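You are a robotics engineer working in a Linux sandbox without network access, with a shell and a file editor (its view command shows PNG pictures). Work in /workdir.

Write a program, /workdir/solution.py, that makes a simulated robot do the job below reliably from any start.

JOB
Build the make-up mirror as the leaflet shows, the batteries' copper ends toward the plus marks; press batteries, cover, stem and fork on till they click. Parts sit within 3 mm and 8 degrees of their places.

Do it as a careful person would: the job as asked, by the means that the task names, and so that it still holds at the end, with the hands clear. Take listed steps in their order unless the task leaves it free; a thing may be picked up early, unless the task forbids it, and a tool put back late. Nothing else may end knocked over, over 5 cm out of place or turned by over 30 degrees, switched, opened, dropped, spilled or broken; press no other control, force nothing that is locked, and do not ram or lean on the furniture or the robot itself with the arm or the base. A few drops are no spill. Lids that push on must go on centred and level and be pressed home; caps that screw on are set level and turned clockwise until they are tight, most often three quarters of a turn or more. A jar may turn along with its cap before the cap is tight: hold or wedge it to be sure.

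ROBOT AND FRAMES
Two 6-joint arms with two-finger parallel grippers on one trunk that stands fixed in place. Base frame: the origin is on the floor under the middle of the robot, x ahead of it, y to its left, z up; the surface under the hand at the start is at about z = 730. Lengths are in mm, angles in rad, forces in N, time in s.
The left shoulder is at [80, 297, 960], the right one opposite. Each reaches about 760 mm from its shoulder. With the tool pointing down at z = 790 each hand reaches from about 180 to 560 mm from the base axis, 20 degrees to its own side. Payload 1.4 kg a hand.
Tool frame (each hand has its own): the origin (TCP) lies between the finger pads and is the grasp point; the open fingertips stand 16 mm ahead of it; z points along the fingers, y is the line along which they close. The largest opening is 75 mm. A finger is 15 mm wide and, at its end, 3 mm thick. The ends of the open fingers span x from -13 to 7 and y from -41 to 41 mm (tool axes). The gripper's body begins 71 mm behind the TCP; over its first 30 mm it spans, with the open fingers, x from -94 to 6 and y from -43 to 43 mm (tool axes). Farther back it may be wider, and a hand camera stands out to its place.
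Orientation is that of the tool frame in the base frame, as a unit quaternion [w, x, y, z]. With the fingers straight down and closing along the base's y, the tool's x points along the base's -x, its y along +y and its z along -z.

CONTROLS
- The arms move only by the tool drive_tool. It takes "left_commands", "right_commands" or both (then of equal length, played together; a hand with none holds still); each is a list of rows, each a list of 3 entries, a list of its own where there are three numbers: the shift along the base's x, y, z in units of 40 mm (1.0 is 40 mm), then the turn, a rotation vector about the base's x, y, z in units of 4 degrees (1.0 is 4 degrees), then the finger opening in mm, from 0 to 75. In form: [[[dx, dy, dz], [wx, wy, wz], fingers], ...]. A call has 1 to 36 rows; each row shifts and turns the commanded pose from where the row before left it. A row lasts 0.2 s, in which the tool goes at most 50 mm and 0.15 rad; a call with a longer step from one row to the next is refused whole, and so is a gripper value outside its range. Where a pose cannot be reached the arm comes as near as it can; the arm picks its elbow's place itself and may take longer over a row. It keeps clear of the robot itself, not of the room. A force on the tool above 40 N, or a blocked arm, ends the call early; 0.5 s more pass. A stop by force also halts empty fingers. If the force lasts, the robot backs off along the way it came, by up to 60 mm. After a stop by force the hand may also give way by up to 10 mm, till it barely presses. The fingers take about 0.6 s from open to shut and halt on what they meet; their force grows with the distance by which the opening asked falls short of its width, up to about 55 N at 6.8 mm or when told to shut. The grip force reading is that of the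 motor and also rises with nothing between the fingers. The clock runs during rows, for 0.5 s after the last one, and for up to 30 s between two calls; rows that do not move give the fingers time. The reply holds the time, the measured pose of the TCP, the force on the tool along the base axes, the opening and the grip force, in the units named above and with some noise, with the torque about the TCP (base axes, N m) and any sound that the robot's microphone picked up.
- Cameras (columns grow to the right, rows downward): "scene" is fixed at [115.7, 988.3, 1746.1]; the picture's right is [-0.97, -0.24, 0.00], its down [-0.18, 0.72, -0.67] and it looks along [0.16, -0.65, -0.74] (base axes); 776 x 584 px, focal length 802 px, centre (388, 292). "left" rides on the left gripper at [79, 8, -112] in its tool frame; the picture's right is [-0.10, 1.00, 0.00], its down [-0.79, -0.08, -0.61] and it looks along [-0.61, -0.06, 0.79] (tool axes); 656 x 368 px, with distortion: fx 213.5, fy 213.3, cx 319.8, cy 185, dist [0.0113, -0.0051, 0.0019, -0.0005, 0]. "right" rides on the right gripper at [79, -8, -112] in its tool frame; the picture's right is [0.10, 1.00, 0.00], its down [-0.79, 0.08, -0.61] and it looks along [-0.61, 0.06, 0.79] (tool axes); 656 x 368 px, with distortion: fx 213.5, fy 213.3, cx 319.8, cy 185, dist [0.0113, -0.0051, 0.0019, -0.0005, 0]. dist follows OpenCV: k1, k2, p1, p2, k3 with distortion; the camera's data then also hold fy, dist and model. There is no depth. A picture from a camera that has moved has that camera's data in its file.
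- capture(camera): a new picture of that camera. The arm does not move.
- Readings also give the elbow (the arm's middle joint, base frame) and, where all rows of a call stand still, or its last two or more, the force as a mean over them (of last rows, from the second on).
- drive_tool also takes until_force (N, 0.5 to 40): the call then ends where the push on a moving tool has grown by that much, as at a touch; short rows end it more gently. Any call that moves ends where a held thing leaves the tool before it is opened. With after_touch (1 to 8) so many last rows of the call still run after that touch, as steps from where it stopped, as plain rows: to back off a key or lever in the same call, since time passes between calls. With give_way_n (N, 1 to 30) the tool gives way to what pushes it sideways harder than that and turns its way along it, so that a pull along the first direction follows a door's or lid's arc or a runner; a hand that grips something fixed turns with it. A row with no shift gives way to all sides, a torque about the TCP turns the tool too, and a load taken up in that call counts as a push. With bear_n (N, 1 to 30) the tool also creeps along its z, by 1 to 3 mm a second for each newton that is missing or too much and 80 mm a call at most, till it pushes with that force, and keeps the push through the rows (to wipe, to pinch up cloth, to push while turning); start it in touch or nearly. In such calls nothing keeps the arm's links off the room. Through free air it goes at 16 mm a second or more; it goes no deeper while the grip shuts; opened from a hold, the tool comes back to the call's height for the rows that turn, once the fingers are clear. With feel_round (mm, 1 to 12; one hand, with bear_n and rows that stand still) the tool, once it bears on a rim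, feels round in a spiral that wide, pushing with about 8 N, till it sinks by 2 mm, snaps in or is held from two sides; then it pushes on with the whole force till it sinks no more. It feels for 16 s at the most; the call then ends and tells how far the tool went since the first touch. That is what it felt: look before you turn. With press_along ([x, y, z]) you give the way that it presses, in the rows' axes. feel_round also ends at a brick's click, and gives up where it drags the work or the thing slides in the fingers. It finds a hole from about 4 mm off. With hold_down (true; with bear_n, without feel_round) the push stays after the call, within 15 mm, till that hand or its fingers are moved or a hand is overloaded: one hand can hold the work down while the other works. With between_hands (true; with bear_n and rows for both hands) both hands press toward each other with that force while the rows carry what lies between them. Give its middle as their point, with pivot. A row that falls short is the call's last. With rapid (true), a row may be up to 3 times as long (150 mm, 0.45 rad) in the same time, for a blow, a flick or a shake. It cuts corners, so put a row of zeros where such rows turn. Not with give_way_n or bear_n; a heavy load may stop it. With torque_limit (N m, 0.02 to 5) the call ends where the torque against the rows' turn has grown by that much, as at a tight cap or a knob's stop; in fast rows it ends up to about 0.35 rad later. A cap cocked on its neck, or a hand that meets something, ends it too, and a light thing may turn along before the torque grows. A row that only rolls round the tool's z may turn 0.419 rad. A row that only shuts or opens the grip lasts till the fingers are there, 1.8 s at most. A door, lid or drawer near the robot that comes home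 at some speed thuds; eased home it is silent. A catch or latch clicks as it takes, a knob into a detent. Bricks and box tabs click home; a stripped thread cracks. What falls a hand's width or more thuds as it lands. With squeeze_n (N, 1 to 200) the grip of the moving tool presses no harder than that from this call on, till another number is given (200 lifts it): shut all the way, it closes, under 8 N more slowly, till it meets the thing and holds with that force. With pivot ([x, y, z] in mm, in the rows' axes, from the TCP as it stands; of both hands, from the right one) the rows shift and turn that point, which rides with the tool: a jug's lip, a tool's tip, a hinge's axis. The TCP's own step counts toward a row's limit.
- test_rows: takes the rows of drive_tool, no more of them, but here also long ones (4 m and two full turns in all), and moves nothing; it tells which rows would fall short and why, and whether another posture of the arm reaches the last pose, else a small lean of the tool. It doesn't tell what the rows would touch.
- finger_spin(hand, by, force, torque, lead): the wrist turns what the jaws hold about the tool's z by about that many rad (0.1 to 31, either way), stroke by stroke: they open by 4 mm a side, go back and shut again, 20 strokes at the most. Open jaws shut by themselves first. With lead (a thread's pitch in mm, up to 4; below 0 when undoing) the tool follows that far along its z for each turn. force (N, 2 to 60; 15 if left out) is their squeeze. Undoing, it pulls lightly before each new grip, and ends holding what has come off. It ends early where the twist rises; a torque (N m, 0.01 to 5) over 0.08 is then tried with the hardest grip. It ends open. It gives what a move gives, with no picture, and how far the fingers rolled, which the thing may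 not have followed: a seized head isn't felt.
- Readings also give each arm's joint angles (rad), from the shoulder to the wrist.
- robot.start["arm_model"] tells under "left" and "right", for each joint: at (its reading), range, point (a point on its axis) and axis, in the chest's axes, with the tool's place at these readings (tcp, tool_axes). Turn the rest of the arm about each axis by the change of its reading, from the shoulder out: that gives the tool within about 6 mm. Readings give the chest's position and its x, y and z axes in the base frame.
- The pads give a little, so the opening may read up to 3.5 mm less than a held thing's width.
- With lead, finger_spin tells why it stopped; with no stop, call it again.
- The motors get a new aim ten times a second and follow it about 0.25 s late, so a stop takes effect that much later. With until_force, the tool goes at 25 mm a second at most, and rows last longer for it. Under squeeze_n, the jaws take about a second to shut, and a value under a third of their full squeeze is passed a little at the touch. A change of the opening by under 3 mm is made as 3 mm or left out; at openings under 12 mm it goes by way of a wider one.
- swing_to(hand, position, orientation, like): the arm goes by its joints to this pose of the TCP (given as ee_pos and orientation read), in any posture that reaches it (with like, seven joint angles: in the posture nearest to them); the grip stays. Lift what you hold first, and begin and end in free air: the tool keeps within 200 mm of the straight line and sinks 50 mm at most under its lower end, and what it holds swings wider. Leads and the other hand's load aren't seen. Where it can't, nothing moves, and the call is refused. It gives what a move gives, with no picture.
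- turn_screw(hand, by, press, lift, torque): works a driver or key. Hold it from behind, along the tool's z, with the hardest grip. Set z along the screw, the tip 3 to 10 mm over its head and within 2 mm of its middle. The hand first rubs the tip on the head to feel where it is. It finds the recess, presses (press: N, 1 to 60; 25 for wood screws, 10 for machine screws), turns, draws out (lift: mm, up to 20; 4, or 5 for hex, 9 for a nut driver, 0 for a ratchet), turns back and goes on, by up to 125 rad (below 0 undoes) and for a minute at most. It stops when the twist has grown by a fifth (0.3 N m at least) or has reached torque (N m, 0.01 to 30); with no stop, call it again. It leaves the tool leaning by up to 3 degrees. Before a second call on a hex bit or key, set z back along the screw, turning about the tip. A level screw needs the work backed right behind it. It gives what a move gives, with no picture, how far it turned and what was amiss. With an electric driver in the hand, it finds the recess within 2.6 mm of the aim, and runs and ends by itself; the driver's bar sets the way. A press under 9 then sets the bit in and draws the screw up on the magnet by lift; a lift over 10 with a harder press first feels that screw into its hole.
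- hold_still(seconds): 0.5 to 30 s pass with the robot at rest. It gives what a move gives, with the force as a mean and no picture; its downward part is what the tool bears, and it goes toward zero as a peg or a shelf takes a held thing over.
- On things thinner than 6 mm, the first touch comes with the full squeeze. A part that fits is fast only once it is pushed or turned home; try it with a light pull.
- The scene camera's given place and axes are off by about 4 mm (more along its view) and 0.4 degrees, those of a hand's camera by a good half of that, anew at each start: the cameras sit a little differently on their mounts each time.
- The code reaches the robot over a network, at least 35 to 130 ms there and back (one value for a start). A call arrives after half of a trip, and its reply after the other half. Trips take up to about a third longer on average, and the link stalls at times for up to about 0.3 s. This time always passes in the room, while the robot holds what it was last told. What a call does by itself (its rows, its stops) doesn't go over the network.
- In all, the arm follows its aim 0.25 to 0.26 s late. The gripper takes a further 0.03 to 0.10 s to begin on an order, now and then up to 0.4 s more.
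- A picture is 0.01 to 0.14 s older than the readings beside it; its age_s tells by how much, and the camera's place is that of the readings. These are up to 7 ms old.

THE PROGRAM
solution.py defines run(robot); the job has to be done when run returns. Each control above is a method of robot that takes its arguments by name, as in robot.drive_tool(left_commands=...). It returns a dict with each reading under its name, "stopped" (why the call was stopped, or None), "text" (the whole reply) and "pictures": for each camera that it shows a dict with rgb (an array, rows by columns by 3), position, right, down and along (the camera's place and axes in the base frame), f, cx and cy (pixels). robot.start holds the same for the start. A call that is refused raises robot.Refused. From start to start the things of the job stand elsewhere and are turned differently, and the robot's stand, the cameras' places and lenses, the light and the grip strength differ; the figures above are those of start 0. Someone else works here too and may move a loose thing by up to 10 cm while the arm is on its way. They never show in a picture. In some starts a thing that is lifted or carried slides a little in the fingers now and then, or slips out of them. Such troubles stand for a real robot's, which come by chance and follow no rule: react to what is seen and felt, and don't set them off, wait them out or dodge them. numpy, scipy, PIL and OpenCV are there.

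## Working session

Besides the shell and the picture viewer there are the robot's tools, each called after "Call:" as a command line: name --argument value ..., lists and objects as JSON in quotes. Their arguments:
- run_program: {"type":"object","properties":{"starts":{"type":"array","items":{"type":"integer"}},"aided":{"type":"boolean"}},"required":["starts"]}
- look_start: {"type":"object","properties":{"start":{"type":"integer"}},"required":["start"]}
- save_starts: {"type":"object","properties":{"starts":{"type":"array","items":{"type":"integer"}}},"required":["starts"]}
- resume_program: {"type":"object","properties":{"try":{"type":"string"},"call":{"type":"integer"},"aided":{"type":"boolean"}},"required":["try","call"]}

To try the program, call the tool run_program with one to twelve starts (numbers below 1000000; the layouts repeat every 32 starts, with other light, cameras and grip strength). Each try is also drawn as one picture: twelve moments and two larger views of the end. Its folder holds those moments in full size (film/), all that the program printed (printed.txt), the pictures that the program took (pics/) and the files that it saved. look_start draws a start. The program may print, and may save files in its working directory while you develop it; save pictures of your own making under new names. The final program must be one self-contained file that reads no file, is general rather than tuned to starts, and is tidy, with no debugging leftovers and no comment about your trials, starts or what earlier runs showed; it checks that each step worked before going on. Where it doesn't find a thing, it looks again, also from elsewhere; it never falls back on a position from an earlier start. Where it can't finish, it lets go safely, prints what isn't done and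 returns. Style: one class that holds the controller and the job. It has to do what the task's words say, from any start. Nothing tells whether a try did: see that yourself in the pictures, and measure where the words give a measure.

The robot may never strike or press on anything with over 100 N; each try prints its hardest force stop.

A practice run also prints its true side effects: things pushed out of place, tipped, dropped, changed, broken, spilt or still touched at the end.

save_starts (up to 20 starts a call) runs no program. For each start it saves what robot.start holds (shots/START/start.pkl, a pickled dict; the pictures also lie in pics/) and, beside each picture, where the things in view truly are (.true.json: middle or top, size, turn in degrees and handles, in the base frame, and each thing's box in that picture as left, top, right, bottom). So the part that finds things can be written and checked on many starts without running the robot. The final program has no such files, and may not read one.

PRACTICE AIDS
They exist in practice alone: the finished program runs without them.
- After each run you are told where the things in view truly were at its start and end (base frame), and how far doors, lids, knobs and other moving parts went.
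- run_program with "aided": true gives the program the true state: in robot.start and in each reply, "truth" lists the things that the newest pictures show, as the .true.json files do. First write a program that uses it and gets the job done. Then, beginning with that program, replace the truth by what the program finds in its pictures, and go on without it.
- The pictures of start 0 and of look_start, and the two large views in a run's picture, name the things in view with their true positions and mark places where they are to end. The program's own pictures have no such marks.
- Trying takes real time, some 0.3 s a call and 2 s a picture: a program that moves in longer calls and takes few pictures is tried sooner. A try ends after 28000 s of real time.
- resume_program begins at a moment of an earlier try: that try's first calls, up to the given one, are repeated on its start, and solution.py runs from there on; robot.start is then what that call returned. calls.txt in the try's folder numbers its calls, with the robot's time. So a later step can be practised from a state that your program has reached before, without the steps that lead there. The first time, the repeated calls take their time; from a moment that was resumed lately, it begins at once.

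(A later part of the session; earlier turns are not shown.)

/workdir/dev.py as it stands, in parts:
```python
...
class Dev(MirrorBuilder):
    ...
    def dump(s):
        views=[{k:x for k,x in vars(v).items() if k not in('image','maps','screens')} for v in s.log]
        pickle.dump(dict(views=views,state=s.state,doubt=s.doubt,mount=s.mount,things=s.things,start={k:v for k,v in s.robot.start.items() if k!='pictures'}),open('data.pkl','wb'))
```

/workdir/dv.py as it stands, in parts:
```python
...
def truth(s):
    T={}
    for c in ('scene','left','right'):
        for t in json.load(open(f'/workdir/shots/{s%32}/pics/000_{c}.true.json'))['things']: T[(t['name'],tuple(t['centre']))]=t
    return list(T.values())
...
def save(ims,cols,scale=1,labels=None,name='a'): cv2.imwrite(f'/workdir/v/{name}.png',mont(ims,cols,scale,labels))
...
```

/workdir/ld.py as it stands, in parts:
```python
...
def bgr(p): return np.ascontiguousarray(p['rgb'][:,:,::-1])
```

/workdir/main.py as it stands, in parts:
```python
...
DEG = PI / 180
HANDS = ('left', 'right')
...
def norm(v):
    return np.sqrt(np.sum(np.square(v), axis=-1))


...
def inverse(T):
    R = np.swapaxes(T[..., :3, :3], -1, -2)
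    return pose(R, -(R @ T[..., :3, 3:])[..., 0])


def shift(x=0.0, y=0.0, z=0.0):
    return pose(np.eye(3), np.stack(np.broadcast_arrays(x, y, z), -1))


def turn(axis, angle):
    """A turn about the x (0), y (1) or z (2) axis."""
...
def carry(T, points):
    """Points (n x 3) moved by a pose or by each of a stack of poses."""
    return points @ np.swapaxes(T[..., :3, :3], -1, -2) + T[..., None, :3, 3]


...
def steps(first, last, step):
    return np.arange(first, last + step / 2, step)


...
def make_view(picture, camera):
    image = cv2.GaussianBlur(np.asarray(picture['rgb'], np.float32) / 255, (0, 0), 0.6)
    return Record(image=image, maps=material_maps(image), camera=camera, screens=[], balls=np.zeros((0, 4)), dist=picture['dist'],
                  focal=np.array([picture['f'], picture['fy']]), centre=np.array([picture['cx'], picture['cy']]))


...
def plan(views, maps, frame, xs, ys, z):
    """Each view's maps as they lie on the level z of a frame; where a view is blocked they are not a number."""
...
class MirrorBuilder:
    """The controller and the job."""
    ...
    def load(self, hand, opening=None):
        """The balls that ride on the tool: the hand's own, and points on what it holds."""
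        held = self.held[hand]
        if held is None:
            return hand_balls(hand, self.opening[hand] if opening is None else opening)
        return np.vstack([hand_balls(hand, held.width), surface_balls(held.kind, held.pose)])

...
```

```bash
cd /workdir && cat src/d_motion.py src/e_look.py
```

```text
# What is learnt about the robot and the room as the job goes on, as one vector with its covariance: for each arm the
# error of its foot, of its joints' zeros and of its camera's mount, and a stray error of the joints that fades as they
# move; then the place and turn of the board and of the base.
FOOT, ZERO, MOUNT, STRAY = ({h: slice(24 * i + 6 * k, 24 * i + 6 * k + 6) for i, h in enumerate(HANDS)} for k in range(4))
FLAT = {'board': slice(48, 51), 'base': slice(51, 54)}
STRAY_SPREAD = np.array([0.07, 0.07, 0.08, 0.13, 0.13, 0.13]) * DEG
ARM_GUESS = np.r_[0, 0, 0, 0, -0.9 * DEG, np.zeros(19)]
ARM_SPREAD = np.r_[7, 5, 3, 0.3 * DEG, 0.3 * DEG, 0.1 * DEG, np.array([0.4, 0.6, 0.5, 2.2, 1.5, 2.2]) * DEG, [1.7] * 3, [0.2 * DEG] * 3, STRAY_SPREAD]


class Failure(Exception):
    """A step did not work out."""


class MirrorBuilder:
    """The controller and the job."""

    def __init__(self, robot):
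        self.robot = robot
        self.reply = robot.start
        self.random = np.random.default_rng(0)
        self.state = np.r_[ARM_GUESS, ARM_GUESS, np.zeros(6)]
        self.doubt = np.diag(np.r_[ARM_SPREAD, ARM_SPREAD, np.zeros(6)] ** 2)
        self.commanded = {h: self.read_pose(h) for h in HANDS}
        self.order = {h: backward(h, self.commanded[h]) for h in HANDS}
        self.bias = {h: BALANCE.copy() for h in HANDS}
        self.heading = {h: np.zeros(6) for h in HANDS}
        self.last_seen_at = {h: self.motors(h) for h in HANDS}
        self.opening = {h: 75.0 for h in HANDS}
        self.held = {h: None for h in HANDS}
        self.things = {'stand': Record(kind='stand', pose=np.eye(4))}
        self.lens, self.mount = {}, {}
        for h in HANDS:
            picture = robot.capture(camera=h)['pictures'][h]
            axes = Rotation.from_matrix(np.array([picture[k] for k in ('right', 'down', 'along')]).T)
            self.mount[h] = inverse(self.commanded[h]) @ pose(axes.as_matrix(), picture['position'])
            self.lens[h] = make_view(picture, np.eye(4))

    # ------------------------------------------------------------ where the arms are

    def read_pose(self, hand):
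        w, x, y, z = self.reply[hand + '_orientation']
        return pose(Rotation.from_quat([x, y, z, w]).as_matrix(), self.reply[hand + '_ee_pos'])

    def motors(self, hand):
        """The joint readings, refined by the reading of the tool's place, which has more digits."""
        q = joints_from_reading(hand, self.reply[hand + '_joint angles'])
        at = forward(hand, q)[:3, 3]
        J = jacobian(hand, q, at)[:3]
        return q + J.T @ np.linalg.solve(J @ J.T + 2e4 * np.eye(3), self.reply[hand + '_ee_pos'] - at)

    def gap(self, hand):
        return self.reply[hand + '_finger_gap']

    def bent(self, hand):
        """The motors' angles with what the links bend beyond them."""
        q = self.motors(hand)
        lag = self.order[hand] - q
        lag[0] = np.clip(lag[0], -0.6 * DEG, 0.6 * DEG)
        return q + droop(hand, q) - GIVE * lag

    def posture(self, hand):
        """The true angles of the joints."""
        return self.bent(hand) + self.state[ZERO[hand]] + self.state[STRAY[hand]]

    def foot(self, hand, state=None):
        at = shift(*SHOULDER[hand])
        return at @ twist((self.state if state is None else state)[..., FOOT[hand]]) @ inverse(at)

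    def tool(self, hand, q=None):
        """The true pose of the tool, now or in the postures q."""
        return self.foot(hand) @ forward(hand, self.posture(hand) if q is None else q)

    def solve(self, hand, T):
        return backward(hand, inverse(self.foot(hand)) @ T)

    def camera(self, hand, bent, state):
        q = bent + state[..., ZERO[hand]] + state[..., STRAY[hand]]
        return self.foot(hand, state) @ forward(hand, q) @ self.eye(hand, state)

    def eye(self, hand, state=None):
        """The camera's pose in the tool's frame."""
        return self.mount[hand] @ twist((self.state if state is None else state)[..., MOUNT[hand]])

    # ------------------------------------------------------------ keeping clear

    def load(self, hand, opening=None):
        """The balls that ride on the tool: the hand's own, and points on what it holds."""
        held = self.held[hand]
        if held is None:
            return hand_balls(hand, self.opening[hand] if opening is None else opening)
        return np.vstack([hand_balls(hand, held.width), surface_balls(held.kind, held.pose)])

    def balls(self, hand, q, on_tool):
        centres, radii = arm_balls(hand, q, on_tool)
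        return carry(self.foot(hand), centres), radii

    def clearance(self, hand, q, on_tool=None, things=None, alone=False, cap=35.0):
        """For each posture, how far the arm is from the table, the things and (unless alone) the other arm."""
        centres, radii = self.balls(hand, q, self.load(hand) if on_tool is None else on_tool)
        least = np.minimum((centres[..., 2] - radii).min(-1) - TABLE, cap)
        for thing in (self.things if things is None else things).values():
            shape = SHAPES[thing.kind]
            corners = carry(thing.pose, shape.corners)
            near = ((centres > corners.min(0) - cap - radii[:, None]) & (centres < corners.max(0) + cap + radii[:, None])).all(-1)
            i, j = np.nonzero(near)
            for k in range(0, len(i), 20000):
                a, b = i[k:k + 20000], j[k:k + 20000]
                np.minimum.at(least, a, distance(shape, carry(inverse(thing.pose), centres[a, b])) - radii[b])
        if not alone:
            other = other_hand(hand)
            theirs, their_radii = self.balls(other, self.posture(other), self.load(other))
            mine = (radii > 12) | (np.arange(len(radii)) % 7 == 0)
            for k in np.flatnonzero((their_radii > 12) | (np.arange(len(theirs)) % 7 == 0)):
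                least = np.minimum(least, (norm(centres[:, mine] - theirs[k]) - radii[mine]).min(-1) - their_radii[k] - 25)
        return least

    def between(self, hand, a, b, step=35.0):
        """Postures from a (left out) to b, such that the tool goes at most about so far from one to the next."""
        T = forward(hand, a + np.linspace(0, 1, 13)[:, None] * (b - a))
        d = untwist(inverse(T[:-1]) @ T[1:])
        count = int(np.ceil(max(norm(d[:, :3]).max(), norm(d[:, 3:]).max() * 320, 0.01) * 12 / step))
        return a + np.linspace(0, 1, count + 1)[1:, None] * (b - a)

    def route(self, hand, goal, margin=28.0):
        """Postures by way of which the arm gets to the goal with room to spare, or None."""
        start = self.posture(hand)
        ends = np.array([start, goal])
        room, tips = self.clearance(hand, ends), self.tool(hand, ends)[:, :3, 3]

        def free(a, b):
            path = self.between(hand, a, b, 20)
            away = norm(self.tool(hand, path)[:, None, :3, 3] - tips)
            return (self.clearance(hand, path) >= np.minimum(margin, (room - 2 + 0.2 * away).min(1))).all()

        if free(start, goal):
            return [goal]
        blend = self.random.choice([0, 0, 0.3, 0.5, 0.7, 1, 1], (400, 1))
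        raised = self.random.uniform(0, 1, (400, 1))
        vias = start + blend * (goal - start) + self.random.normal(size=(400, 6)) * 0.35 * raised
        vias[:, 1:3] += raised * (np.array([0.0, 1.5]) - vias[:, 1:3])
        vias = vias[leeway(vias) > 0]
        vias = vias[self.clearance(hand, vias) >= margin]
        firsts, lasts = ([v for v in vias[np.argsort(norm(vias - end) + 0.5 * norm(vias - far))[:40]] if free(end, v)][:12]
                         for end, far in ((start, goal), (goal, start)))
        ways = [[a, goal] for a in firsts] + [[b, goal] for b in lasts] + [[a, b, goal] for a in firsts for b in lasts]
        for way in sorted(ways, key=lambda w: norm(np.diff([start] + w, axis=0)).sum() + 0.1 * len(w)):
            if all(free(a, b) for a, b in zip([start] + way, way)):
                return way
        return None

    # ------------------------------------------------------------ moving

    def send(self, hand, orders, opening=None, rest=1, **options):
        """Sends these angles to the motors, one set a row; tells whether all rows ran."""
        if opening is not None:
            self.opening[hand] = float(np.clip(opening, 0, 75))
        rows = []
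        for goal in list(orders) + [None] * rest:
            goal = self.order[hand] if goal is None else np.clip(goal, LOWEST - SLACK, HIGHEST + SLACK)
            for q in self.between(hand, self.order[hand], goal, 45):
                T, last = forward(hand, q), self.commanded[hand]
                turned = Rotation.from_matrix(T[:3, :3] @ last[:3, :3].T).as_rotvec()
                rows.append([((T[:3, 3] - last[:3, 3]) / 40).tolist(), (turned / (4 * DEG)).tolist(), self.opening[hand]])
                self.order[hand], self.commanded[hand] = q, T
        for k in range(0, len(rows), 36):
            self.reply = self.robot.drive_tool(**{hand + '_commands': rows[k:k + 36]}, **options)
            self.note(hand)
            if self.reply['stopped']:
                self.commanded[hand] = self.read_pose(hand)
                self.order[hand] = backward(hand, self.commanded[hand])
                return False
        return True

    def orders(self, hand, path):
        """What the motors have to be told so that the joints, against their friction, follow the path."""
        orders, last = [], self.posture(hand)
        for q in path:
            moves = np.abs(q - last) > 0.12 * DEG
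            self.heading[hand] = np.where(moves, np.sign(q - last), self.heading[hand])
            last = np.where(moves, q, last)
            orders.append(self.motor_angles(hand, q) + self.bias[hand] + FRICTION * (1 + GIVE) * self.heading[hand])
        return orders

    def motor_angles(self, hand, q):
        return q - self.state[ZERO[hand]] - self.state[STRAY[hand]] - droop(hand, q)

    def follow(self, hand, path, opening=None, learn=0.7, **options):
        """Follows the postures of a path through free air, and learns from how far each joint fell short."""
        moved = np.abs(path[-1] - self.posture(hand)) > 0.12 * DEG
        if not self.send(hand, self.orders(hand, path), opening, **options):
            raise Failure('the %s arm was stopped: %s' % (hand, self.reply['stopped']))
        self.bias[hand] += learn * moved * np.clip(path[-1] - self.posture(hand), -4 * DEG, 4 * DEG)

    def travel(self, hand, goal, opening=None):
        way = self.route(hand, goal)
        if way is None and self.park(other_hand(hand)):
            way = self.route(hand, goal)
        if way is None:
            raise Failure('no free way for the %s arm' % hand)
        legs = [self.between(hand, a, b) for a, b in zip([self.posture(hand)] + way, way)]
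        last = self.between(hand, legs[-1][-2] if len(legs[-1]) > 1 else ([self.posture(hand)] + way)[-2], goal, 12)
        self.follow(hand, np.vstack([np.vstack(legs)[:-1], last]), opening)

    def park(self, hand):
        """Takes an arm out of the other's way; tells whether it had to move."""
        goal = np.array([0.75 if hand == 'left' else -0.75, -0.2, 1.75, 1.2, 0, 0])
        if np.abs(self.posture(hand) - goal).max() < 0.1 or self.route(hand, goal) is None:
            return False
        self.travel(hand, goal)
        return True

    def note(self, hand):
        pass

    # ------------------------------------------------------------ looking

    def flat_pose(self, name, state):
        x, y, yaw = np.moveaxis(state[..., FLAT[name]], -1, 0)
        return shift(x, y, BOARD) @ turn(2, yaw)

    def set_flat(self, name, T, spread):
        """Starts afresh on where the board or the base is."""
        at = FLAT[name]
        self.state[at] = T[0, 3], T[1, 3], np.arctan2(T[1, 0], T[0, 0])
        self.doubt[at, :] = self.doubt[:, at] = 0
        self.doubt[at, at] = np.diag(np.square([spread, spread, spread / 150]))
        self.things[name] = Record(kind=name, pose=self.flat_pose(name, self.state))

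    def snap(self, hand):
        """A view from where the hand is now."""
        view = make_view(self.robot.capture(camera=hand)['pictures'][hand], None)
        view.hand, view.bent = hand, self.bent(hand)
        view.gaps, view.held = {h: self.gap(h) for h in HANDS}, dict(self.held)
        view.other = self.posture(other_hand(hand))
        self.aim(view)
        return view

    def aim(self, view):
        """Works out where the view was taken from and what stood in its way."""
        hand, other = view.hand, other_hand(view.hand)
        view.camera = self.camera(hand, view.bent, self.state)
        view.tools = {hand: view.camera @ inverse(self.eye(hand)), other: self.tool(other, view.other)}
        view.screens = [(h, finger_shape(view.gaps[h]), view.tools[h], 2.5) for h in HANDS]
        view.screens += [(held.name, SHAPES[held.kind], view.tools[h] @ held.pose, 1.5) for h, held in view.held.items() if held]
        view.screens += [(name, SHAPES[t.kind], t.pose, -0.5) for name, t in self.things.items() if t.kind in SCREENING]
        centres, radii = self.balls(other, view.other, hand_balls(other, 0))
        view.balls = np.c_[centres, radii][radii > 8]

    def learn(self, view, name):
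        """Fits the board or the base in a view, and corrects all that is known by it; tells whether it showed."""
        states = self.state + np.vstack([np.zeros(len(self.state)), 1e-4 * np.eye(len(self.state))])
        M = inverse(self.camera(view.hand, view.bent, states)) @ self.flat_pose(name, states)
        H = untwist(inverse(M[0]) @ M[1:]).T / 1e-4
        cover = H @ self.doubt @ H.T + np.diag(np.square([0.1, 0.1, 0.2, 5e-4, 5e-4, 5e-4]))
        fit = register([(view, name, SHAPES[name], M[0], np.eye(4))], cover, self.random)
        view.scores[name] = fit.score, fit.support
        if fit.score < 0.3 or fit.support < 25:
            return False
        gain = self.doubt @ H.T @ np.linalg.inv(cover)
        self.state += gain @ untwist(fit.pose)
        self.doubt -= gain @ (cover - np.linalg.inv(np.linalg.inv(cover) + 0.5 * fit.information)) @ gain.T
        for flat in FLAT:
            if flat in self.things:
                self.things[flat].pose = self.flat_pose(flat, self.state)
        self.aim(view)
        return True

    def absorb(self, view):
        """Learns from the board and the base in a view that was taken after the arm had moved on."""
        hand, at = view.hand, STRAY[view.hand]
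        kept = 0.9 * np.exp(-norm(view.bent - self.last_seen_at[hand]) / 0.6)
        self.last_seen_at[hand] = view.bent
        self.state[at] *= kept
        self.doubt[at, :] *= kept
        self.doubt[:, at] *= kept
        self.doubt[at, at] += (1 - kept ** 2) * np.diag(STRAY_SPREAD ** 2)
        self.aim(view)
        view.scores = {}
        view.showed = {name: self.learn(view, name) for name in FLAT if name in self.things}

    def look(self, hand):
        view = self.snap(hand)
        self.absorb(view)
        return view

    def viewpoints(self, hand, target, near, far, lowest=40 * DEG, count=6000):
        """Random postures in which the camera has the target in the part of its picture that the fingers leave free."""
        draw = self.random.uniform
        toward = turn(2, draw(0, 2 * PI, count)) @ turn(1, PI / 2 + np.arcsin(draw(np.sin(lowest), 1, count))) @ turn(2, draw(0, 2 * PI, count))
        cameras = shift(*target) @ toward @ shift(z=-draw(near, far, count)) @ turn(0, -draw(0.15, 0.45, count)) @ turn(1, draw(-0.4, 0.4, count))
        q = self.solve(hand, cameras @ inverse(self.eye(hand)))
        ok = leeway(q) > 0.05
        return q[ok], cameras[ok]

    def first_free(self, hand, q, cost, margin=30.0):
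        """The cheapest of the postures that has room around it, or None."""
        order = np.argsort(cost)
        for k in range(0, min(len(order), 600), 60):
            chunk = order[k:k + 60]
            free = chunk[self.clearance(hand, q[chunk]) >= margin]
            if len(free):
                return q[free[0]]
        return None

    # ------------------------------------------------------------ the survey

    def survey(self):
        """Finds the board, learns the errors of both arms from views of it, and returns those views."""
        self.things['unknown'] = Record(kind='unknown', pose=np.eye(4))
        views = []
        for hand, side in zip(HANDS, (1, -1)):
            self.park(other_hand(hand))
            self.travel(hand, self.solve(hand, shift(310, 120 * side, 960) @ turn(1, PI)), opening=0)
            views.append(self.snap(hand))
        board = find_board(views)
        self.set_flat('board', board, 25)
        for view in views:
            self.absorb(view)
        self.set_flat('base', self.things['board'].pose @ shift(0, 20), 1)
        for hand, side in zip(HANDS[::-1], (1, -1)):
            self.park(other_hand(hand))
            taken = [v.bent for v in views if v.hand == hand]
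            for along in (0, 110, 220, 290, 220, 110, 0):
                target = carry(self.things['board'].pose, np.array([[along * side, 0, 0]]))[0]
                q, _ = self.viewpoints(hand, target, 280, 380, 48 * DEG)
                novelty = norm((q[:, None] - np.array(taken)) * (1, 1, 1, 1, 1, 0.6)).min(1)
                goal = self.first_free(hand, q, -np.minimum(novelty, 1.2) + 0.15 * norm(q - taken[-1]))
                if goal is not None:
                    self.travel(hand, goal)
                    views.append(self.look(hand))
                    taken.append(goal)
        return views
```

```bash
cd /workdir && cat dev.py dv.py ld.py mont.py tab.py solution.py; ls runs | tr '\n' ' '; python3 tab.py | head -50
```

```text
"""development wrapper: records pictures and replies"""
from main import *
import pickle,time,copy,traceback
np.set_printoptions(suppress=True,precision=2,linewidth=170)
class Rec:
    def __init__(s,r): s.r=r;s.start=r.start;s.Refused=r.Refused;s.calls=[]
    def capture(s,**k):
        x=s.r.capture(**k);s.calls.append(('capture',k,x));return x
    def drive_tool(s,**k):
        x=s.r.drive_tool(**k);s.calls.append(('drive_tool',k,x));return x
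    def __getattr__(s,n): return getattr(s.r,n)
KNOWN=('time_s','left_','right_','chest','left joints','right joints')
class Dev(MirrorBuilder):
    def __init__(s,robot):
        s.log=[];super().__init__(Rec(robot))
    def note(s,h):
        extra=[l for l in s.reply['text'].split('\n') if not l.startswith(KNOWN)]
        if extra or s.reply['stopped']: print('   TEXT',len(s.robot.calls),extra,s.reply['stopped'])
    def snap(s,h):
        v=super().snap(h);s.log.append(v);v.picture=s.robot.calls[-1][2]['pictures'][h];v.truth=s.robot.calls[-1][2].get('truth');v.call=len(s.robot.calls);return v
    def dump(s):
        views=[{k:x for k,x in vars(v).items() if k not in('image','maps','screens')} for v in s.log]
        pickle.dump(dict(views=views,state=s.state,doubt=s.doubt,mount=s.mount,things=s.things,start={k:v for k,v in s.robot.start.items() if k!='pictures'}),open('data.pkl','wb'))
from main import *
from ld import *
import json
def given(p):
    U,_,V=np.linalg.svd(np.array([p['right'],p['down'],p['along']]).T); return pose(U@V,p['position'])
def truth(s):
    T={}
    for c in ('scene','left','right'):
        for t in json.load(open(f'/workdir/shots/{s%32}/pics/000_{c}.true.json'))['things']: T[(t['name'],tuple(t['centre']))]=t
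    return list(T.values())
def draw(view,items,k=2,crop=None,at=None):
    im=cv2.resize((view.image[:,:,::-1]*255).astype(np.uint8),None,fx=k,fy=k,interpolation=cv2.INTER_CUBIC);c=None
    for name,shape,T,col in items:
        s=visible_bits(view,name,shape,inverse(view.camera)@T);u=(s.pixels+.5)*k-.5
        if c is None and len(u): c=(u.min(0)+u.max(0))/2
        for x,y in u: cv2.circle(im,(int(x*16),int(y*16)),11,col,-1,cv2.LINE_AA,4)
    if at is not None: c=project(view,carry(inverse(view.camera),np.array([at],float)))[0]*k
    if crop:
        if c is None: c=np.array(im.shape[1::-1])/2
        c=np.clip(c,0,np.array(im.shape[1::-1]))
        im=cv2.getRectSubPix(im,crop,(float(round(c[0])),float(round(c[1]))))
    return np.ascontiguousarray(im[::-1,::-1])
def save(ims,cols,scale=1,labels=None,name='a'): cv2.imwrite(f'/workdir/v/{name}.png',mont(ims,cols,scale,labels))
np.set_printoptions(suppress=True,precision=2,linewidth=170)
import pickle,cv2,numpy as np
from mont import mont
def load(r):
    import glob
    return pickle.load(open(glob.glob(f'/workdir/runs/{r}{"" if "start" in r else "*"}/data.pkl')[0],'rb'))
def bgr(p): return np.ascontiguousarray(p['rgb'][:,:,::-1])
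import cv2,numpy as np,sys
def mont(files,cols,scale=1.0,labels=None):
    ims=[cv2.imread(f) if isinstance(f,str) else f for f in files]
    ims=[cv2.resize(i,None,fx=scale,fy=scale,interpolation=cv2.INTER_AREA if scale<1 else cv2.INTER_CUBIC) for i in ims]
    h=max(i.shape[0] for i in ims);w=max(i.shape[1] for i in ims)
    rows=(len(ims)+cols-1)//cols
    out=np.zeros((rows*h,cols*w,3),np.uint8)
    for k,i in enumerate(ims):
        r,c=divmod(k,cols); out[r*h:r*h+i.shape[0],c*w:c*w+i.shape[1]]=i
        if labels: cv2.putText(out,str(labels[k]),(c*w+4,r*h+16),0,0.5,(0,0,255),2)
    return out
import json,pickle,numpy as np
for s in range(32):
    T={}
    for c in ('scene','left','right'):
        for t in json.load(open(f'shots/{s}/pics/000_{c}.true.json'))['things']:
            T[(t['name'],tuple(t['centre']))]=t
    d=pickle.load(open(f'shots/{s}/start.pkl','rb'))
    print('---',s,d['left_ee_pos'],d['right_ee_pos'],d['pictures']['scene']['position'],d['chest position'])
    for k in sorted(T):
        t=T[k]; print('   ',t['name'].ljust(16),t['centre'],t['size'],t['yaw'],t['tilt'],t['foot_top_z'],{a:b for a,b in t.items() if a not in('name','centre','size','yaw','tilt','foot_top_z','box')} or '')
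import sys; sys.path.insert(0,'/workdir')
from dev import *
def run(robot):
    s=Dev(robot)
    try: views=s.survey()
    except Exception: traceback.print_exc(file=sys.stdout)
    s.dump()
002_start1 004_start0 005_start23 006_start23 006_start26 007_start23 008_start31 009_start23 010_start23 011_start2 011_start23 011_start26 012_start26 012_start7 013_start0 013_start20 014_start32 014_start33 014_start34 014_start35 014_start36 014_start37 014_start38 014_start39 014_start40 014_start41 014_start42 015_start43 015_start44 015_start45 015_start46 015_start47 015_start48 015_start49 015_start50 015_start51 015_start52 015_start53 016_start54 016_start55 016_start56 016_start57 016_start58 016_start59 016_start60 016_start61 016_start62 016_start63 --- 0 [295.5, 263.3, 959.8] [269.0, 1.1, 961.5] [ 115.7  988.3 1746.1] [-0.0, -0.0, 959.8]
    battery          [230.0, 201.0, 737.0] [50.0, 14.0, 14.0] -80.0 9 [729.0, 745.0] 
    battery          [381.0, 280.0, 747.0] [50.0, 14.0, 14.0] 146.0 9 [739.0, 755.0] 
    battery cover    [557.0, 287.0, 749.0] [67.0, 55.0, 24.0] 114.0 11 [730.0, 768.0] 
    blue work board  [402.0, 111.0, 766.0] [660.0, 300.0, 72.0] -86.0 0 [730.0, 802.0] 
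    earring dish     [373.0, -172.0, 752.0] [57.0, 57.0, 24.0] 54.0 0 [740.0, 764.0] 
    mirror base      [422.0, 112.0, 758.0] [210.0, 110.0, 37.0] -86.0 0 [740.0, 777.0] 
    mirror fork      [483.0, 424.0, 749.0] [144.0, 26.0, 100.0] 74.0 96 [726.0, 773.0] 
    mirror stem      [275.0, -112.0, 750.0] [30.0, 30.0, 99.0] 122.0 99 [725.0, 774.0] 
    round mirror     [502.0, -108.0, 799.0] [142.0, 14.0, 112.0] -86.0 0 [743.0, 855.0] 
--- 1 [325.4, 220.1, 960.0] [287.4, -422.6, 957.1] [-106.   597.7 1902.8] [-0.0, 0.0, 960.1]
    battery          [436.0, 136.0, 747.0] [50.0, 14.0, 14.0] 44.0 9 [739.0, 755.0] 
    battery          [436.0, 231.0, 747.0] [50.0, 14.0, 14.0] 6.0 9 [739.0, 755.0] 
    battery cover    [274.0, 255.0, 752.0] [67.0, 55.0, 24.0] 9.0 0 [740.0, 764.0] 
    blue work board  [430.0, -24.0, 766.0] [660.0, 300.0, 72.0] -84.0 0 [730.0, 802.0] 
    earring dish     [423.0, -381.0, 746.0] [57.0, 57.0, 24.0] -29.0 10 [727.0, 765.0] 
    mirror base      [450.0, -22.0, 758.0] [210.0, 110.0, 37.0] -84.0 0 [740.0, 777.0] 
    mirror fork      [506.0, 305.0, 749.0] [144.0, 26.0, 100.0] 82.0 96 [726.0, 773.0] 
    mirror stem      [376.0, -216.0, 754.0] [30.0, 30.0, 99.0] 0.0 92 [735.0, 773.0] 
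    round mirror     [540.0, -238.0, 799.0] [142.0, 14.0, 112.0] -84.0 0 [743.0, 855.0] 
--- 2 [352.0, 362.1, 960.5] [312.9, -359.3, 956.6] [  94.7  -23.3 1781.4] [-0.0, 0.1, 959.9]
    battery          [209.0, 253.0, 747.0] [50.0, 14.0, 14.0] 17.0 9 [739.0, 755.0] 
    battery          [468.0, 133.0, 747.0] [50.0, 14.0, 14.0] 41.0 9 [739.0, 755.0] 
    battery cover    [260.0, 339.0, 752.0] [67.0, 55.0, 24.0] -176.0 0 [740.0, 764.0] 
    blue work board  [355.0, 70.0, 766.0] [660.0, 300.0, 72.0] -89.0 0 [730.0, 802.0] 
    earring dish     [262.0, -217.0, 752.0] [57.0, 57.0, 24.0] 79.0 0 [740.0, 764.0] 
    mirror base      [375.0, 70.0, 758.0] [210.0, 110.0, 37.0] -89.0 0 [740.0, 777.0] 
    mirror fork      [487.0, 315.0, 749.0] [144.0, 26.0, 100.0] -15.0 96 [726.0, 773.0] 
    mirror stem      [385.0, -149.0, 754.0] [30.0, 30.0, 99.0] 70.0 92 [735.0, 773.0] 
    round mirror     [445.0, -153.0, 799.0] [142.0, 14.0, 112.0] -89.0 0 [743.0, 855.0] 
--- 3 [314.3, 241.6, 960.0] [313.8, -107.0, 960.4] [   76.4 -1252.6  1986.5] [0.1, -0.1, 960.1]
    battery          [302.0, 363.0, 747.0] [50.0, 14.0, 14.0] -108.0 9 [739.0, 755.0] 
    battery          [502.0, 151.0, 747.0] [50.0, 14.0, 14.0] 95.0 9 [739.0, 755.0] 
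    battery cover    [260.0, 94.0, 752.0] [67.0, 55.0, 24.0] -179.0 0 [740.0, 764.0] 
    blue work board  [392.0, 48.0, 766.0] [660.0, 300.0, 72.0] -84.0 0 [730.0, 802.0] 
    earring dish     [280.0, -259.0, 752.0] [57.0, 57.0, 24.0] -34.0 0 [740.0, 764.0] 
    mirror base      [412.0, 51.0, 758.0] [210.0, 110.0, 37.0] -84.0 0 [740.0, 777.0] 
    mirror fork      [479.0, 261.0, 751.0] [144.0, 26.0, 100.0] 139.0 94 [732.0, 769.0] 
    mirror stem      [247.0, -143.0, 749.0] [30.0, 30.0, 99.0] -137.0 100 [722.0, 775.0] 
    round mirror     [502.0, -166.0, 799.0] [142.0, 14.0, 112.0] -84.0 0 [743.0, 855.0] 
--- 4 [256.9, 302.3, 1014.0] [311.8, -367.0, 957.3] [-102.7  978.9 2196.8] [0.0, -0.1, 960.2]
    battery          [323.0, 345.0, 747.0] [50.0, 14.0, 14.0] -179.0 9 [739.0, 755.0] 
    battery          [336.0, 183.0, 747.0] [50.0, 14.0, 14.0] -20.0 9 [739.0, 755.0] 
    battery cover    [466.0, 365.0, 752.0] [67.0, 55.0, 24.0] -179.0 0 [740.0, 764.0] 
    blue work board  [465.0, 106.0, 766.0] [660.0, 300.0, 72.0] -87.0 0 [730.0, 802.0] 
    earring dish     [427.0, -185.0, 752.0] [57.0, 57.0, 24.0] -70.0 0 [740.0, 764.0] 
    mirror base      [485.0, 107.0, 758.0] [210.0, 110.0, 37.0] -87.0 0 [740.0, 777.0] 
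    mirror fork      [591.0, 392.0, 751.0] [144.0, 26.0, 100.0] -58.0 81 [723.0, 778.0] 
    mirror stem      [514.0, -111.0, 754.0] [30.0, 30.0, 99.0] -19.0 92 [735.0, 773.0] 
    round mirror     [560.0, -115.0, 799.0] [142.0, 14.0, 112.0] -87.0 0 [743.0, 855.0] Traceback (most recent call last):
  File "/workdir/tab.py", line 10, in <module>
    t=T[k]; print('   ',t['name'].ljust(16),t['centre'],t['size'],t['yaw'],t['tilt'],t['foot_top_z'],{a:b for a,b in t.items() if a not in('name','centre','size','yaw','tilt','foot_top_z','box')} or '')
            ~~~~~^^^^^^^^^^^^^^^^^^^^^^^^^^^^^^^^^^^^^^^^^^^^^^^^^^^^^^^^^^^^^^^^^^^^^^^^^^^^^^^^^^^^^^^^^^^^^^^^^^^^^^^^^^^^^^^^^^^^^^^^^^^^^^^^^^^^^^^^^^^^^^^^^^^^^^^^^^^^^^^^^^^^^^^^^^^^^^^^^^^^^^^^^
BrokenPipeError: [Errno 32] Broken pipe
```

View /workdir/start0/pics/000_scene.png

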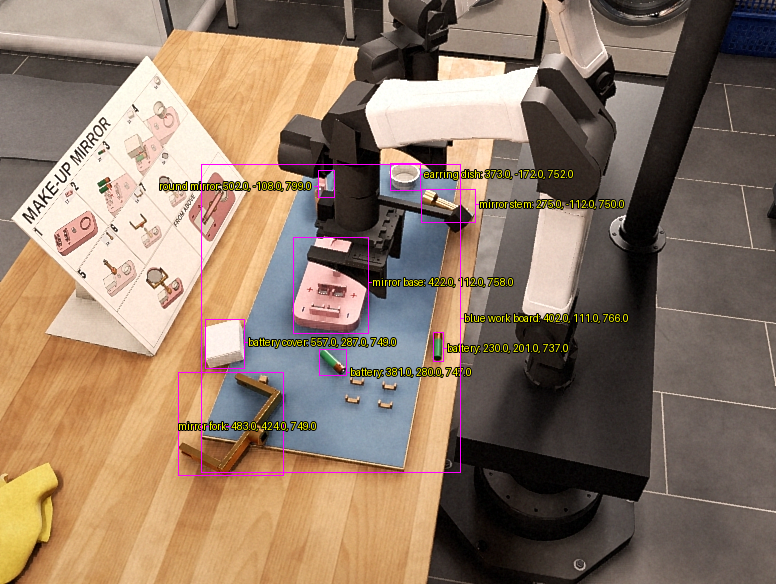

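```bash
cd /workdir && cat > t13.py <<'E'
from dv import *
import sys
d=load(sys.argv[1])
ims=[np.ascontiguousarray(bgr(v['picture'])[::-1,::-1]) for v in d['views']]
save(ims,4,0.6,labels=[f"{i}{v['hand'][0]}" for i,v in enumerate(d['views'])])
E
python3 t13.py 014_start32; ls runs/014_start32; cat runs/014_start32/calls.txt | head -20
```

```text
calls.txt
data.pkl
film
film.png
pics
printed.txt
solution.py
1 0.1 s capture
2 0.3 s capture
3 5.0 s drive_tool
4 7.5 s drive_tool
5 7.6 s capture
6 11.5 s drive_tool
7 15.4 s drive_tool
8 15.5 s capture
9 19.2 s drive_tool
10 19.3 s capture
11 21.9 s drive_tool
12 22.1 s capture
13 24.7 s drive_tool
14 24.8 s capture
15 28.6 s drive_tool
16 28.8 s capture
17 32.2 s drive_tool
18 32.3 s capture
19 42.8 s drive_tool
20 42.9 s capture
```

View /workdir/v/a.png

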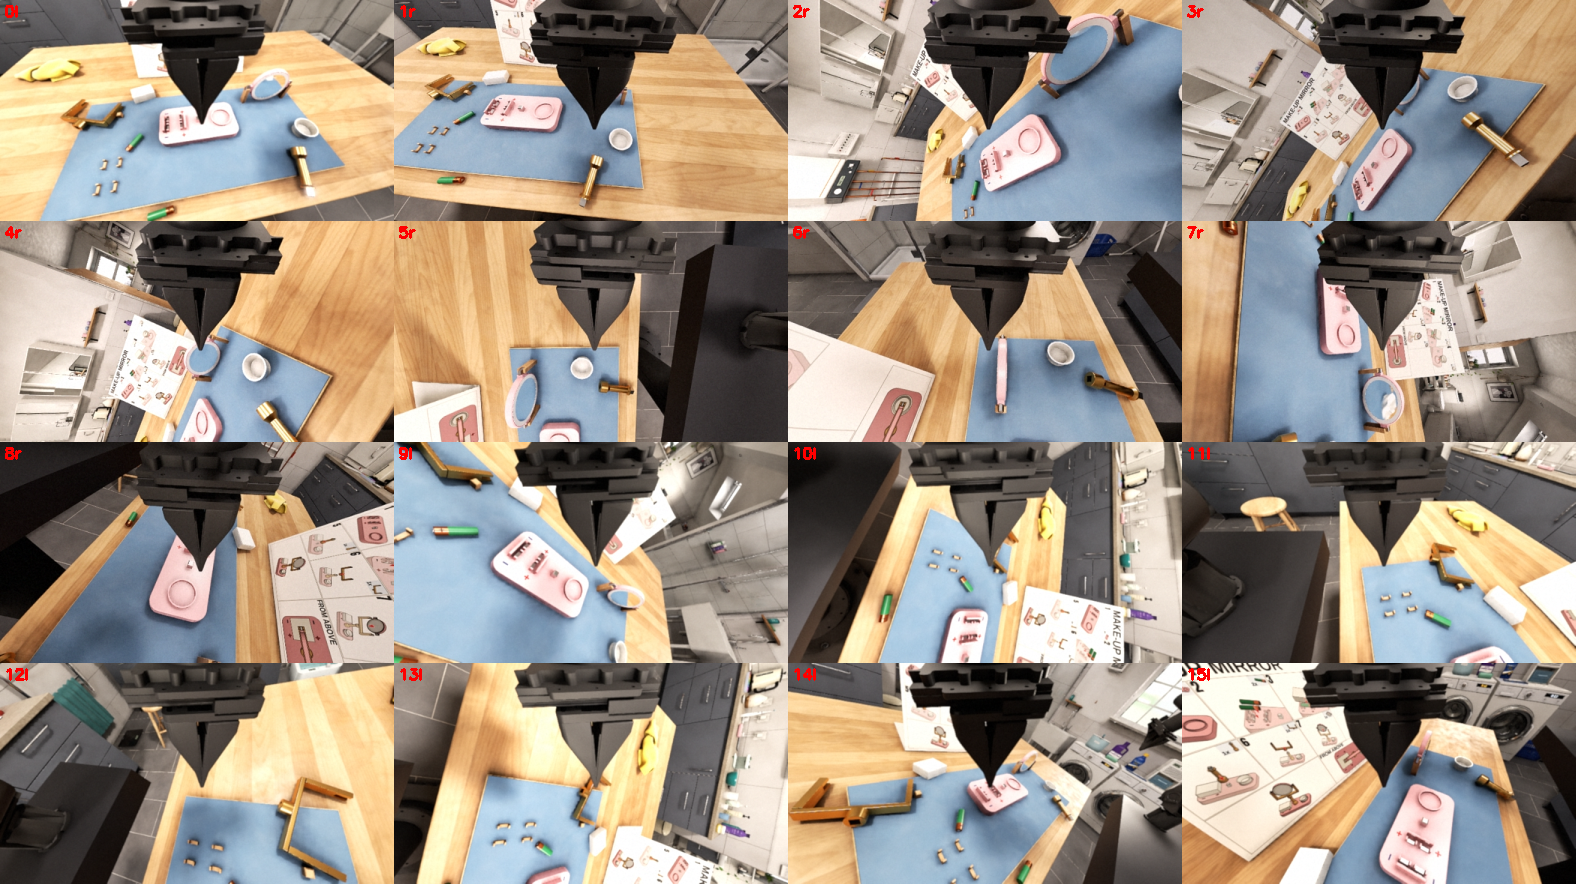

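```bash
cd /workdir && mkdir -p old && mv t[0-9]*.py ba.py models.py vis.py kin.py probe.py old/ && cat >> dv.py <<'E'
import glob
def offline(run):
    """a builder without a robot, with the views of a run"""
    if isinstance(run,int): run=glob.glob(f'/workdir/runs/01[456]_start{32+run%32}')[0].split('/')[-1]
    d=load(run);s=MirrorBuilder.__new__(MirrorBuilder)
    s.state,s.doubt,s.mount,s.things=d['state'],d['doubt'],d['mount'],d['things'];s.random=np.random.default_rng(0)
    s.held={h:None for h in HANDS};views=[]
    for x in d['views']:
        v=make_view(x['picture'],None)
        for k in x:
            if k not in('image','maps'): setattr(v,k,x[k])
        views.append(v)
    s.d=d
    return s,views
def alltruth(s,views):
    T={}
    for v in views:
        for t in v.truth or []:
            key=[k for k in T if k[0]==t['name'] and (t['name']!='battery' or norm(np.array(k[1])-t['centre'])<25)]
            T[key[0] if key else (t['name'],tuple(t['centre']))]=t
    return list(T.values())
def cam_of(view): return view.camera
E
cat > t1.py <<'E'
from dv import *
import sys
ims=[]
for n in map(int,sys.argv[1:]):
    s,views=offline(n)
    xs,ys=steps(-400,400,2.5),steps(-260,330,2.5)
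    L=plan(views,lambda v:[v.image[...,2],v.image[...,1],v.image[...,0]],s.things['board'].pose,xs,ys,8)
    ims.append((np.nan_to_num(np.nanmedian(L,0))*255).astype(np.uint8)[::-1].copy())
save(ims,4,1.2,sys.argv[1:])
E
python3 t1.py 0 1 2 3 4 5 6 7 8 9 10 11 12 13 14 15 2>/dev/null
```

```text
(no output)
```

View /workdir/v/a.png

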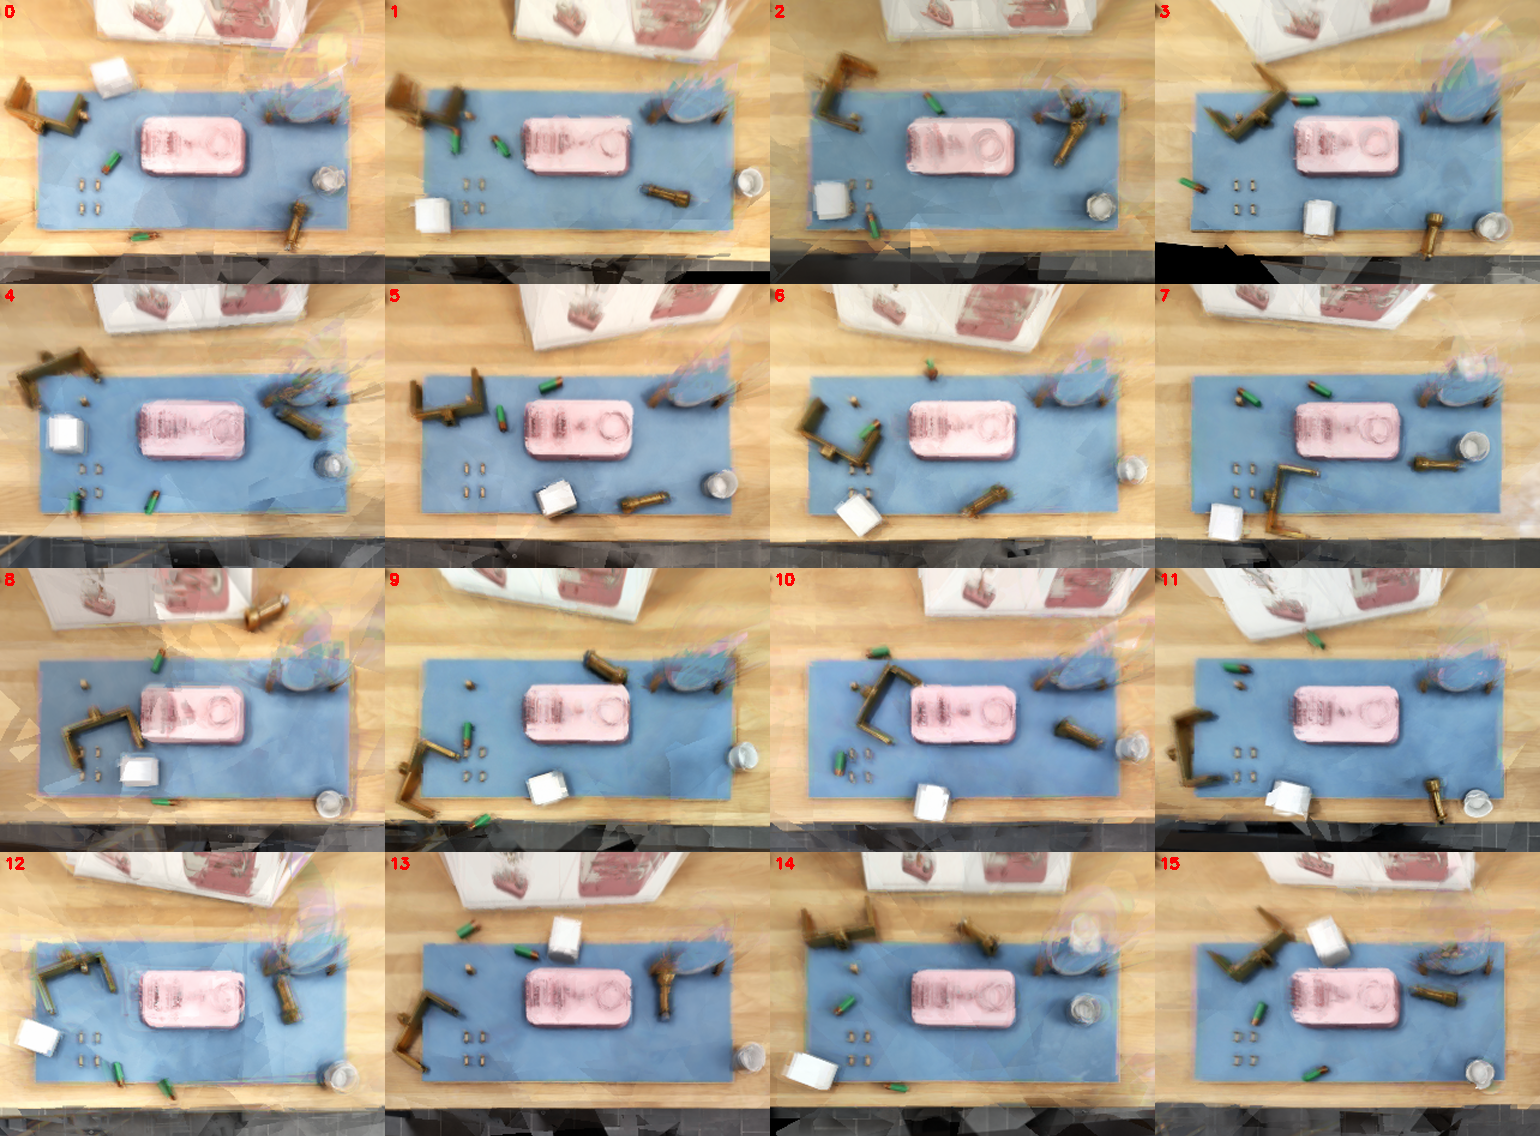

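```bash
cd /workdir && python3 t1.py 16 17 18 19 20 21 22 23 24 25 26 27 28 29 30 31 2>/dev/null
```

```text
(no output)
```

View /workdir/v/a.png

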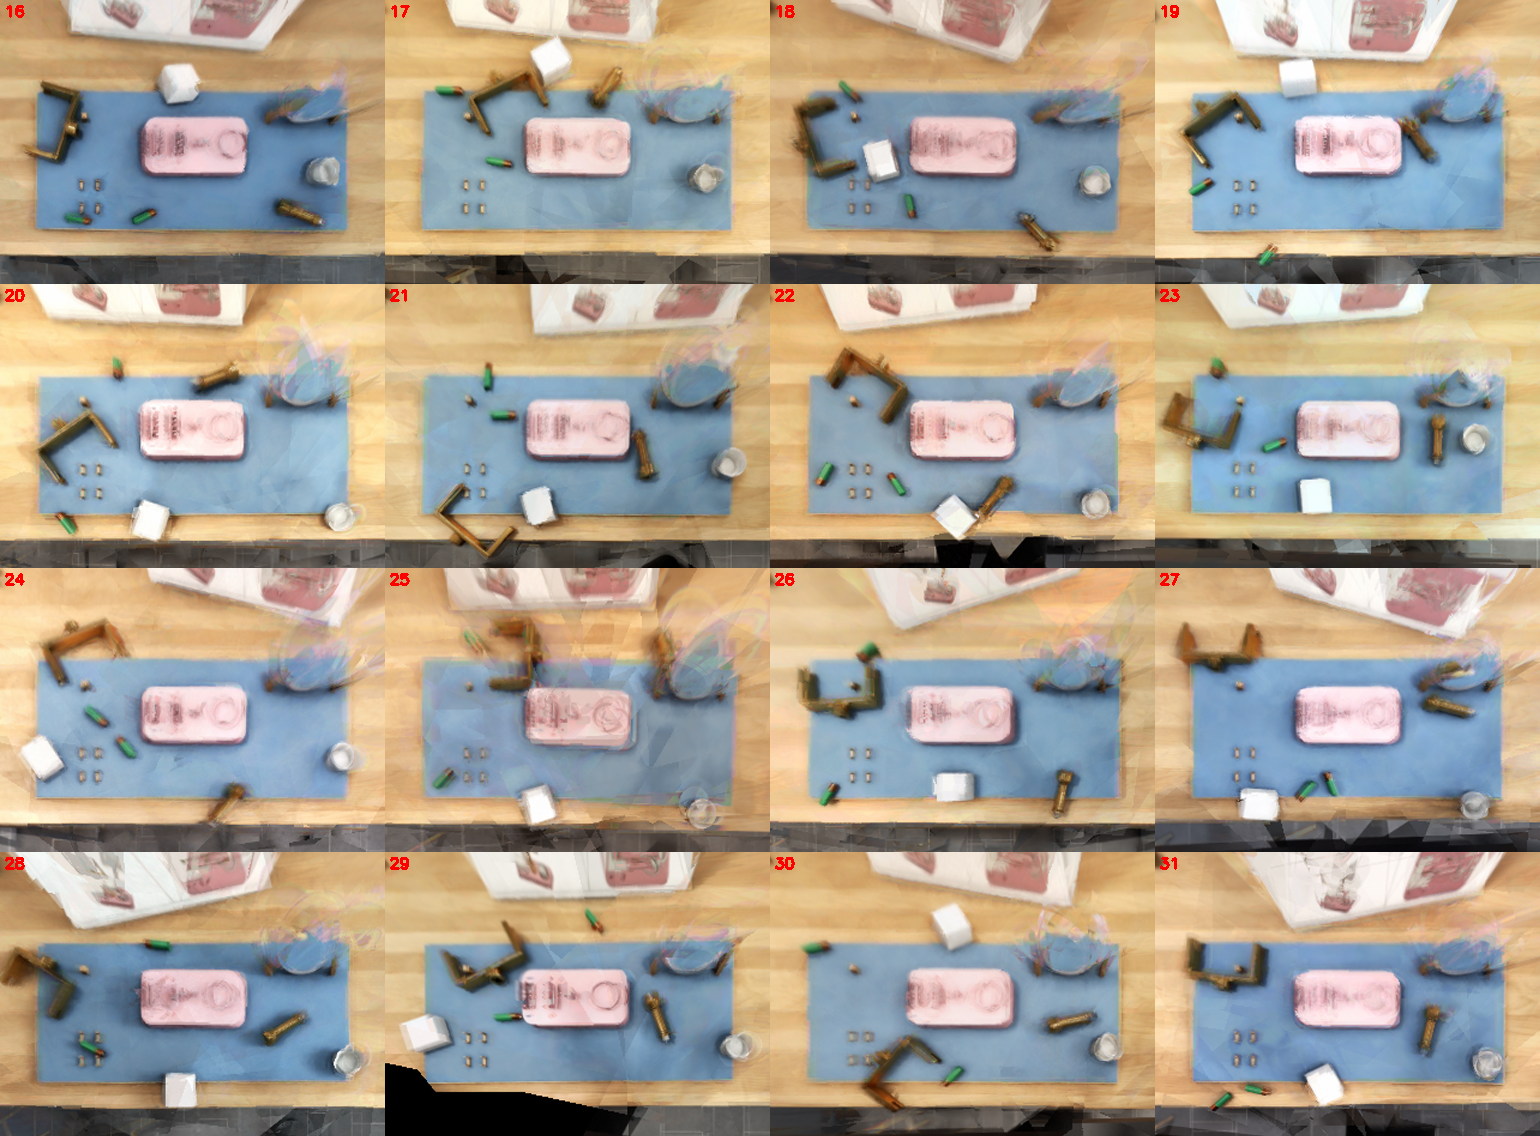

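```bash
cd /workdir && cat > t2.py <<'E'
from dv import *
R={}
for n in range(32):
    T=truth(n);b=[t for t in T if 'board' in t['name']][0];B=shift(*b['centre'][:2],740)@turn(2,b['yaw']*DEG)
    for t in T:
        R.setdefault(t['name'],[]).append(np.r_[carry(inverse(B),np.array([t['centre']]))[0],(t['yaw']-b['yaw']+180)%360-180,t['tilt'],n])
for k,v in R.items():
    v=np.array(v);print(k,len(v),v.min(0),v.max(0))
print(np.array(R['round mirror']).round(1)[:,:4].T)
s,views=offline(25)
for v in views: print(v.hand,{k:np.round(x,2).tolist() for k,x in v.scores.items()})
print(s.state[:48].reshape(8,6)*[[1,1,1,57,57,57],[57]*6,[1,1,1,57,57,57],[57]*6][:4].__mul__(2))
E
python3 t2.py
```

```text
Traceback (most recent call last):
  File "/workdir/t2.py", line 4, in <module>
    T=truth(n);b=[t for t in T if 'board' in t['name']][0];B=shift(*b['centre'][:2],740)@turn(2,b['yaw']*DEG)
                 ~~~~~~~~~~~~~~~~~~~~~~~~~~~~~~~~~~~~~~^^^
IndexError: list index out of range
```

```bash
cd /workdir && cat > t2.py <<'E'
from dv import *
R={};ALL={}
for n in range(32):
    s,views=offline(n);T=alltruth(s,views);ALL[n]=T
    b=[t for t in T if 'board' in t['name']][0];B=shift(*b['centre'][:2],740)@turn(2,b['yaw']*DEG)
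    for t in T:
        R.setdefault(t['name'],[]).append(np.r_[carry(inverse(B),np.array([t['centre']]))[0],(t['yaw']-b['yaw']+180)%360-180,t['tilt'],n])
    bad=sum(v.scores['board'][0]<0.3 and v.scores['board'][1]>25 for v in views)
    if bad: print(n,'bad',bad)
pickle.dump(ALL,open('truth.pkl','wb'))
for k,v in R.items():
    v=np.array(v);print(k,len(v),v.min(0),v.max(0))
s,views=offline(25)
for v in views: print(v.hand,{k:np.round(x,2).tolist() for k,x in v.scores.items()})
print(s.state[:48].reshape(8,6)*([[1,1,1,57,57,57],[57]*6]*4))
E
python3 t2.py
```

```text
Traceback (most recent call last):
  File "/workdir/t2.py", line 7, in <module>
    R.setdefault(t['name'],[]).append(np.r_[carry(inverse(B),np.array([t['centre']]))[0],(t['yaw']-b['yaw']+180)%360-180,t['tilt'],n])
                                                                                          ~^^^^^^^
KeyError: 'yaw'
```

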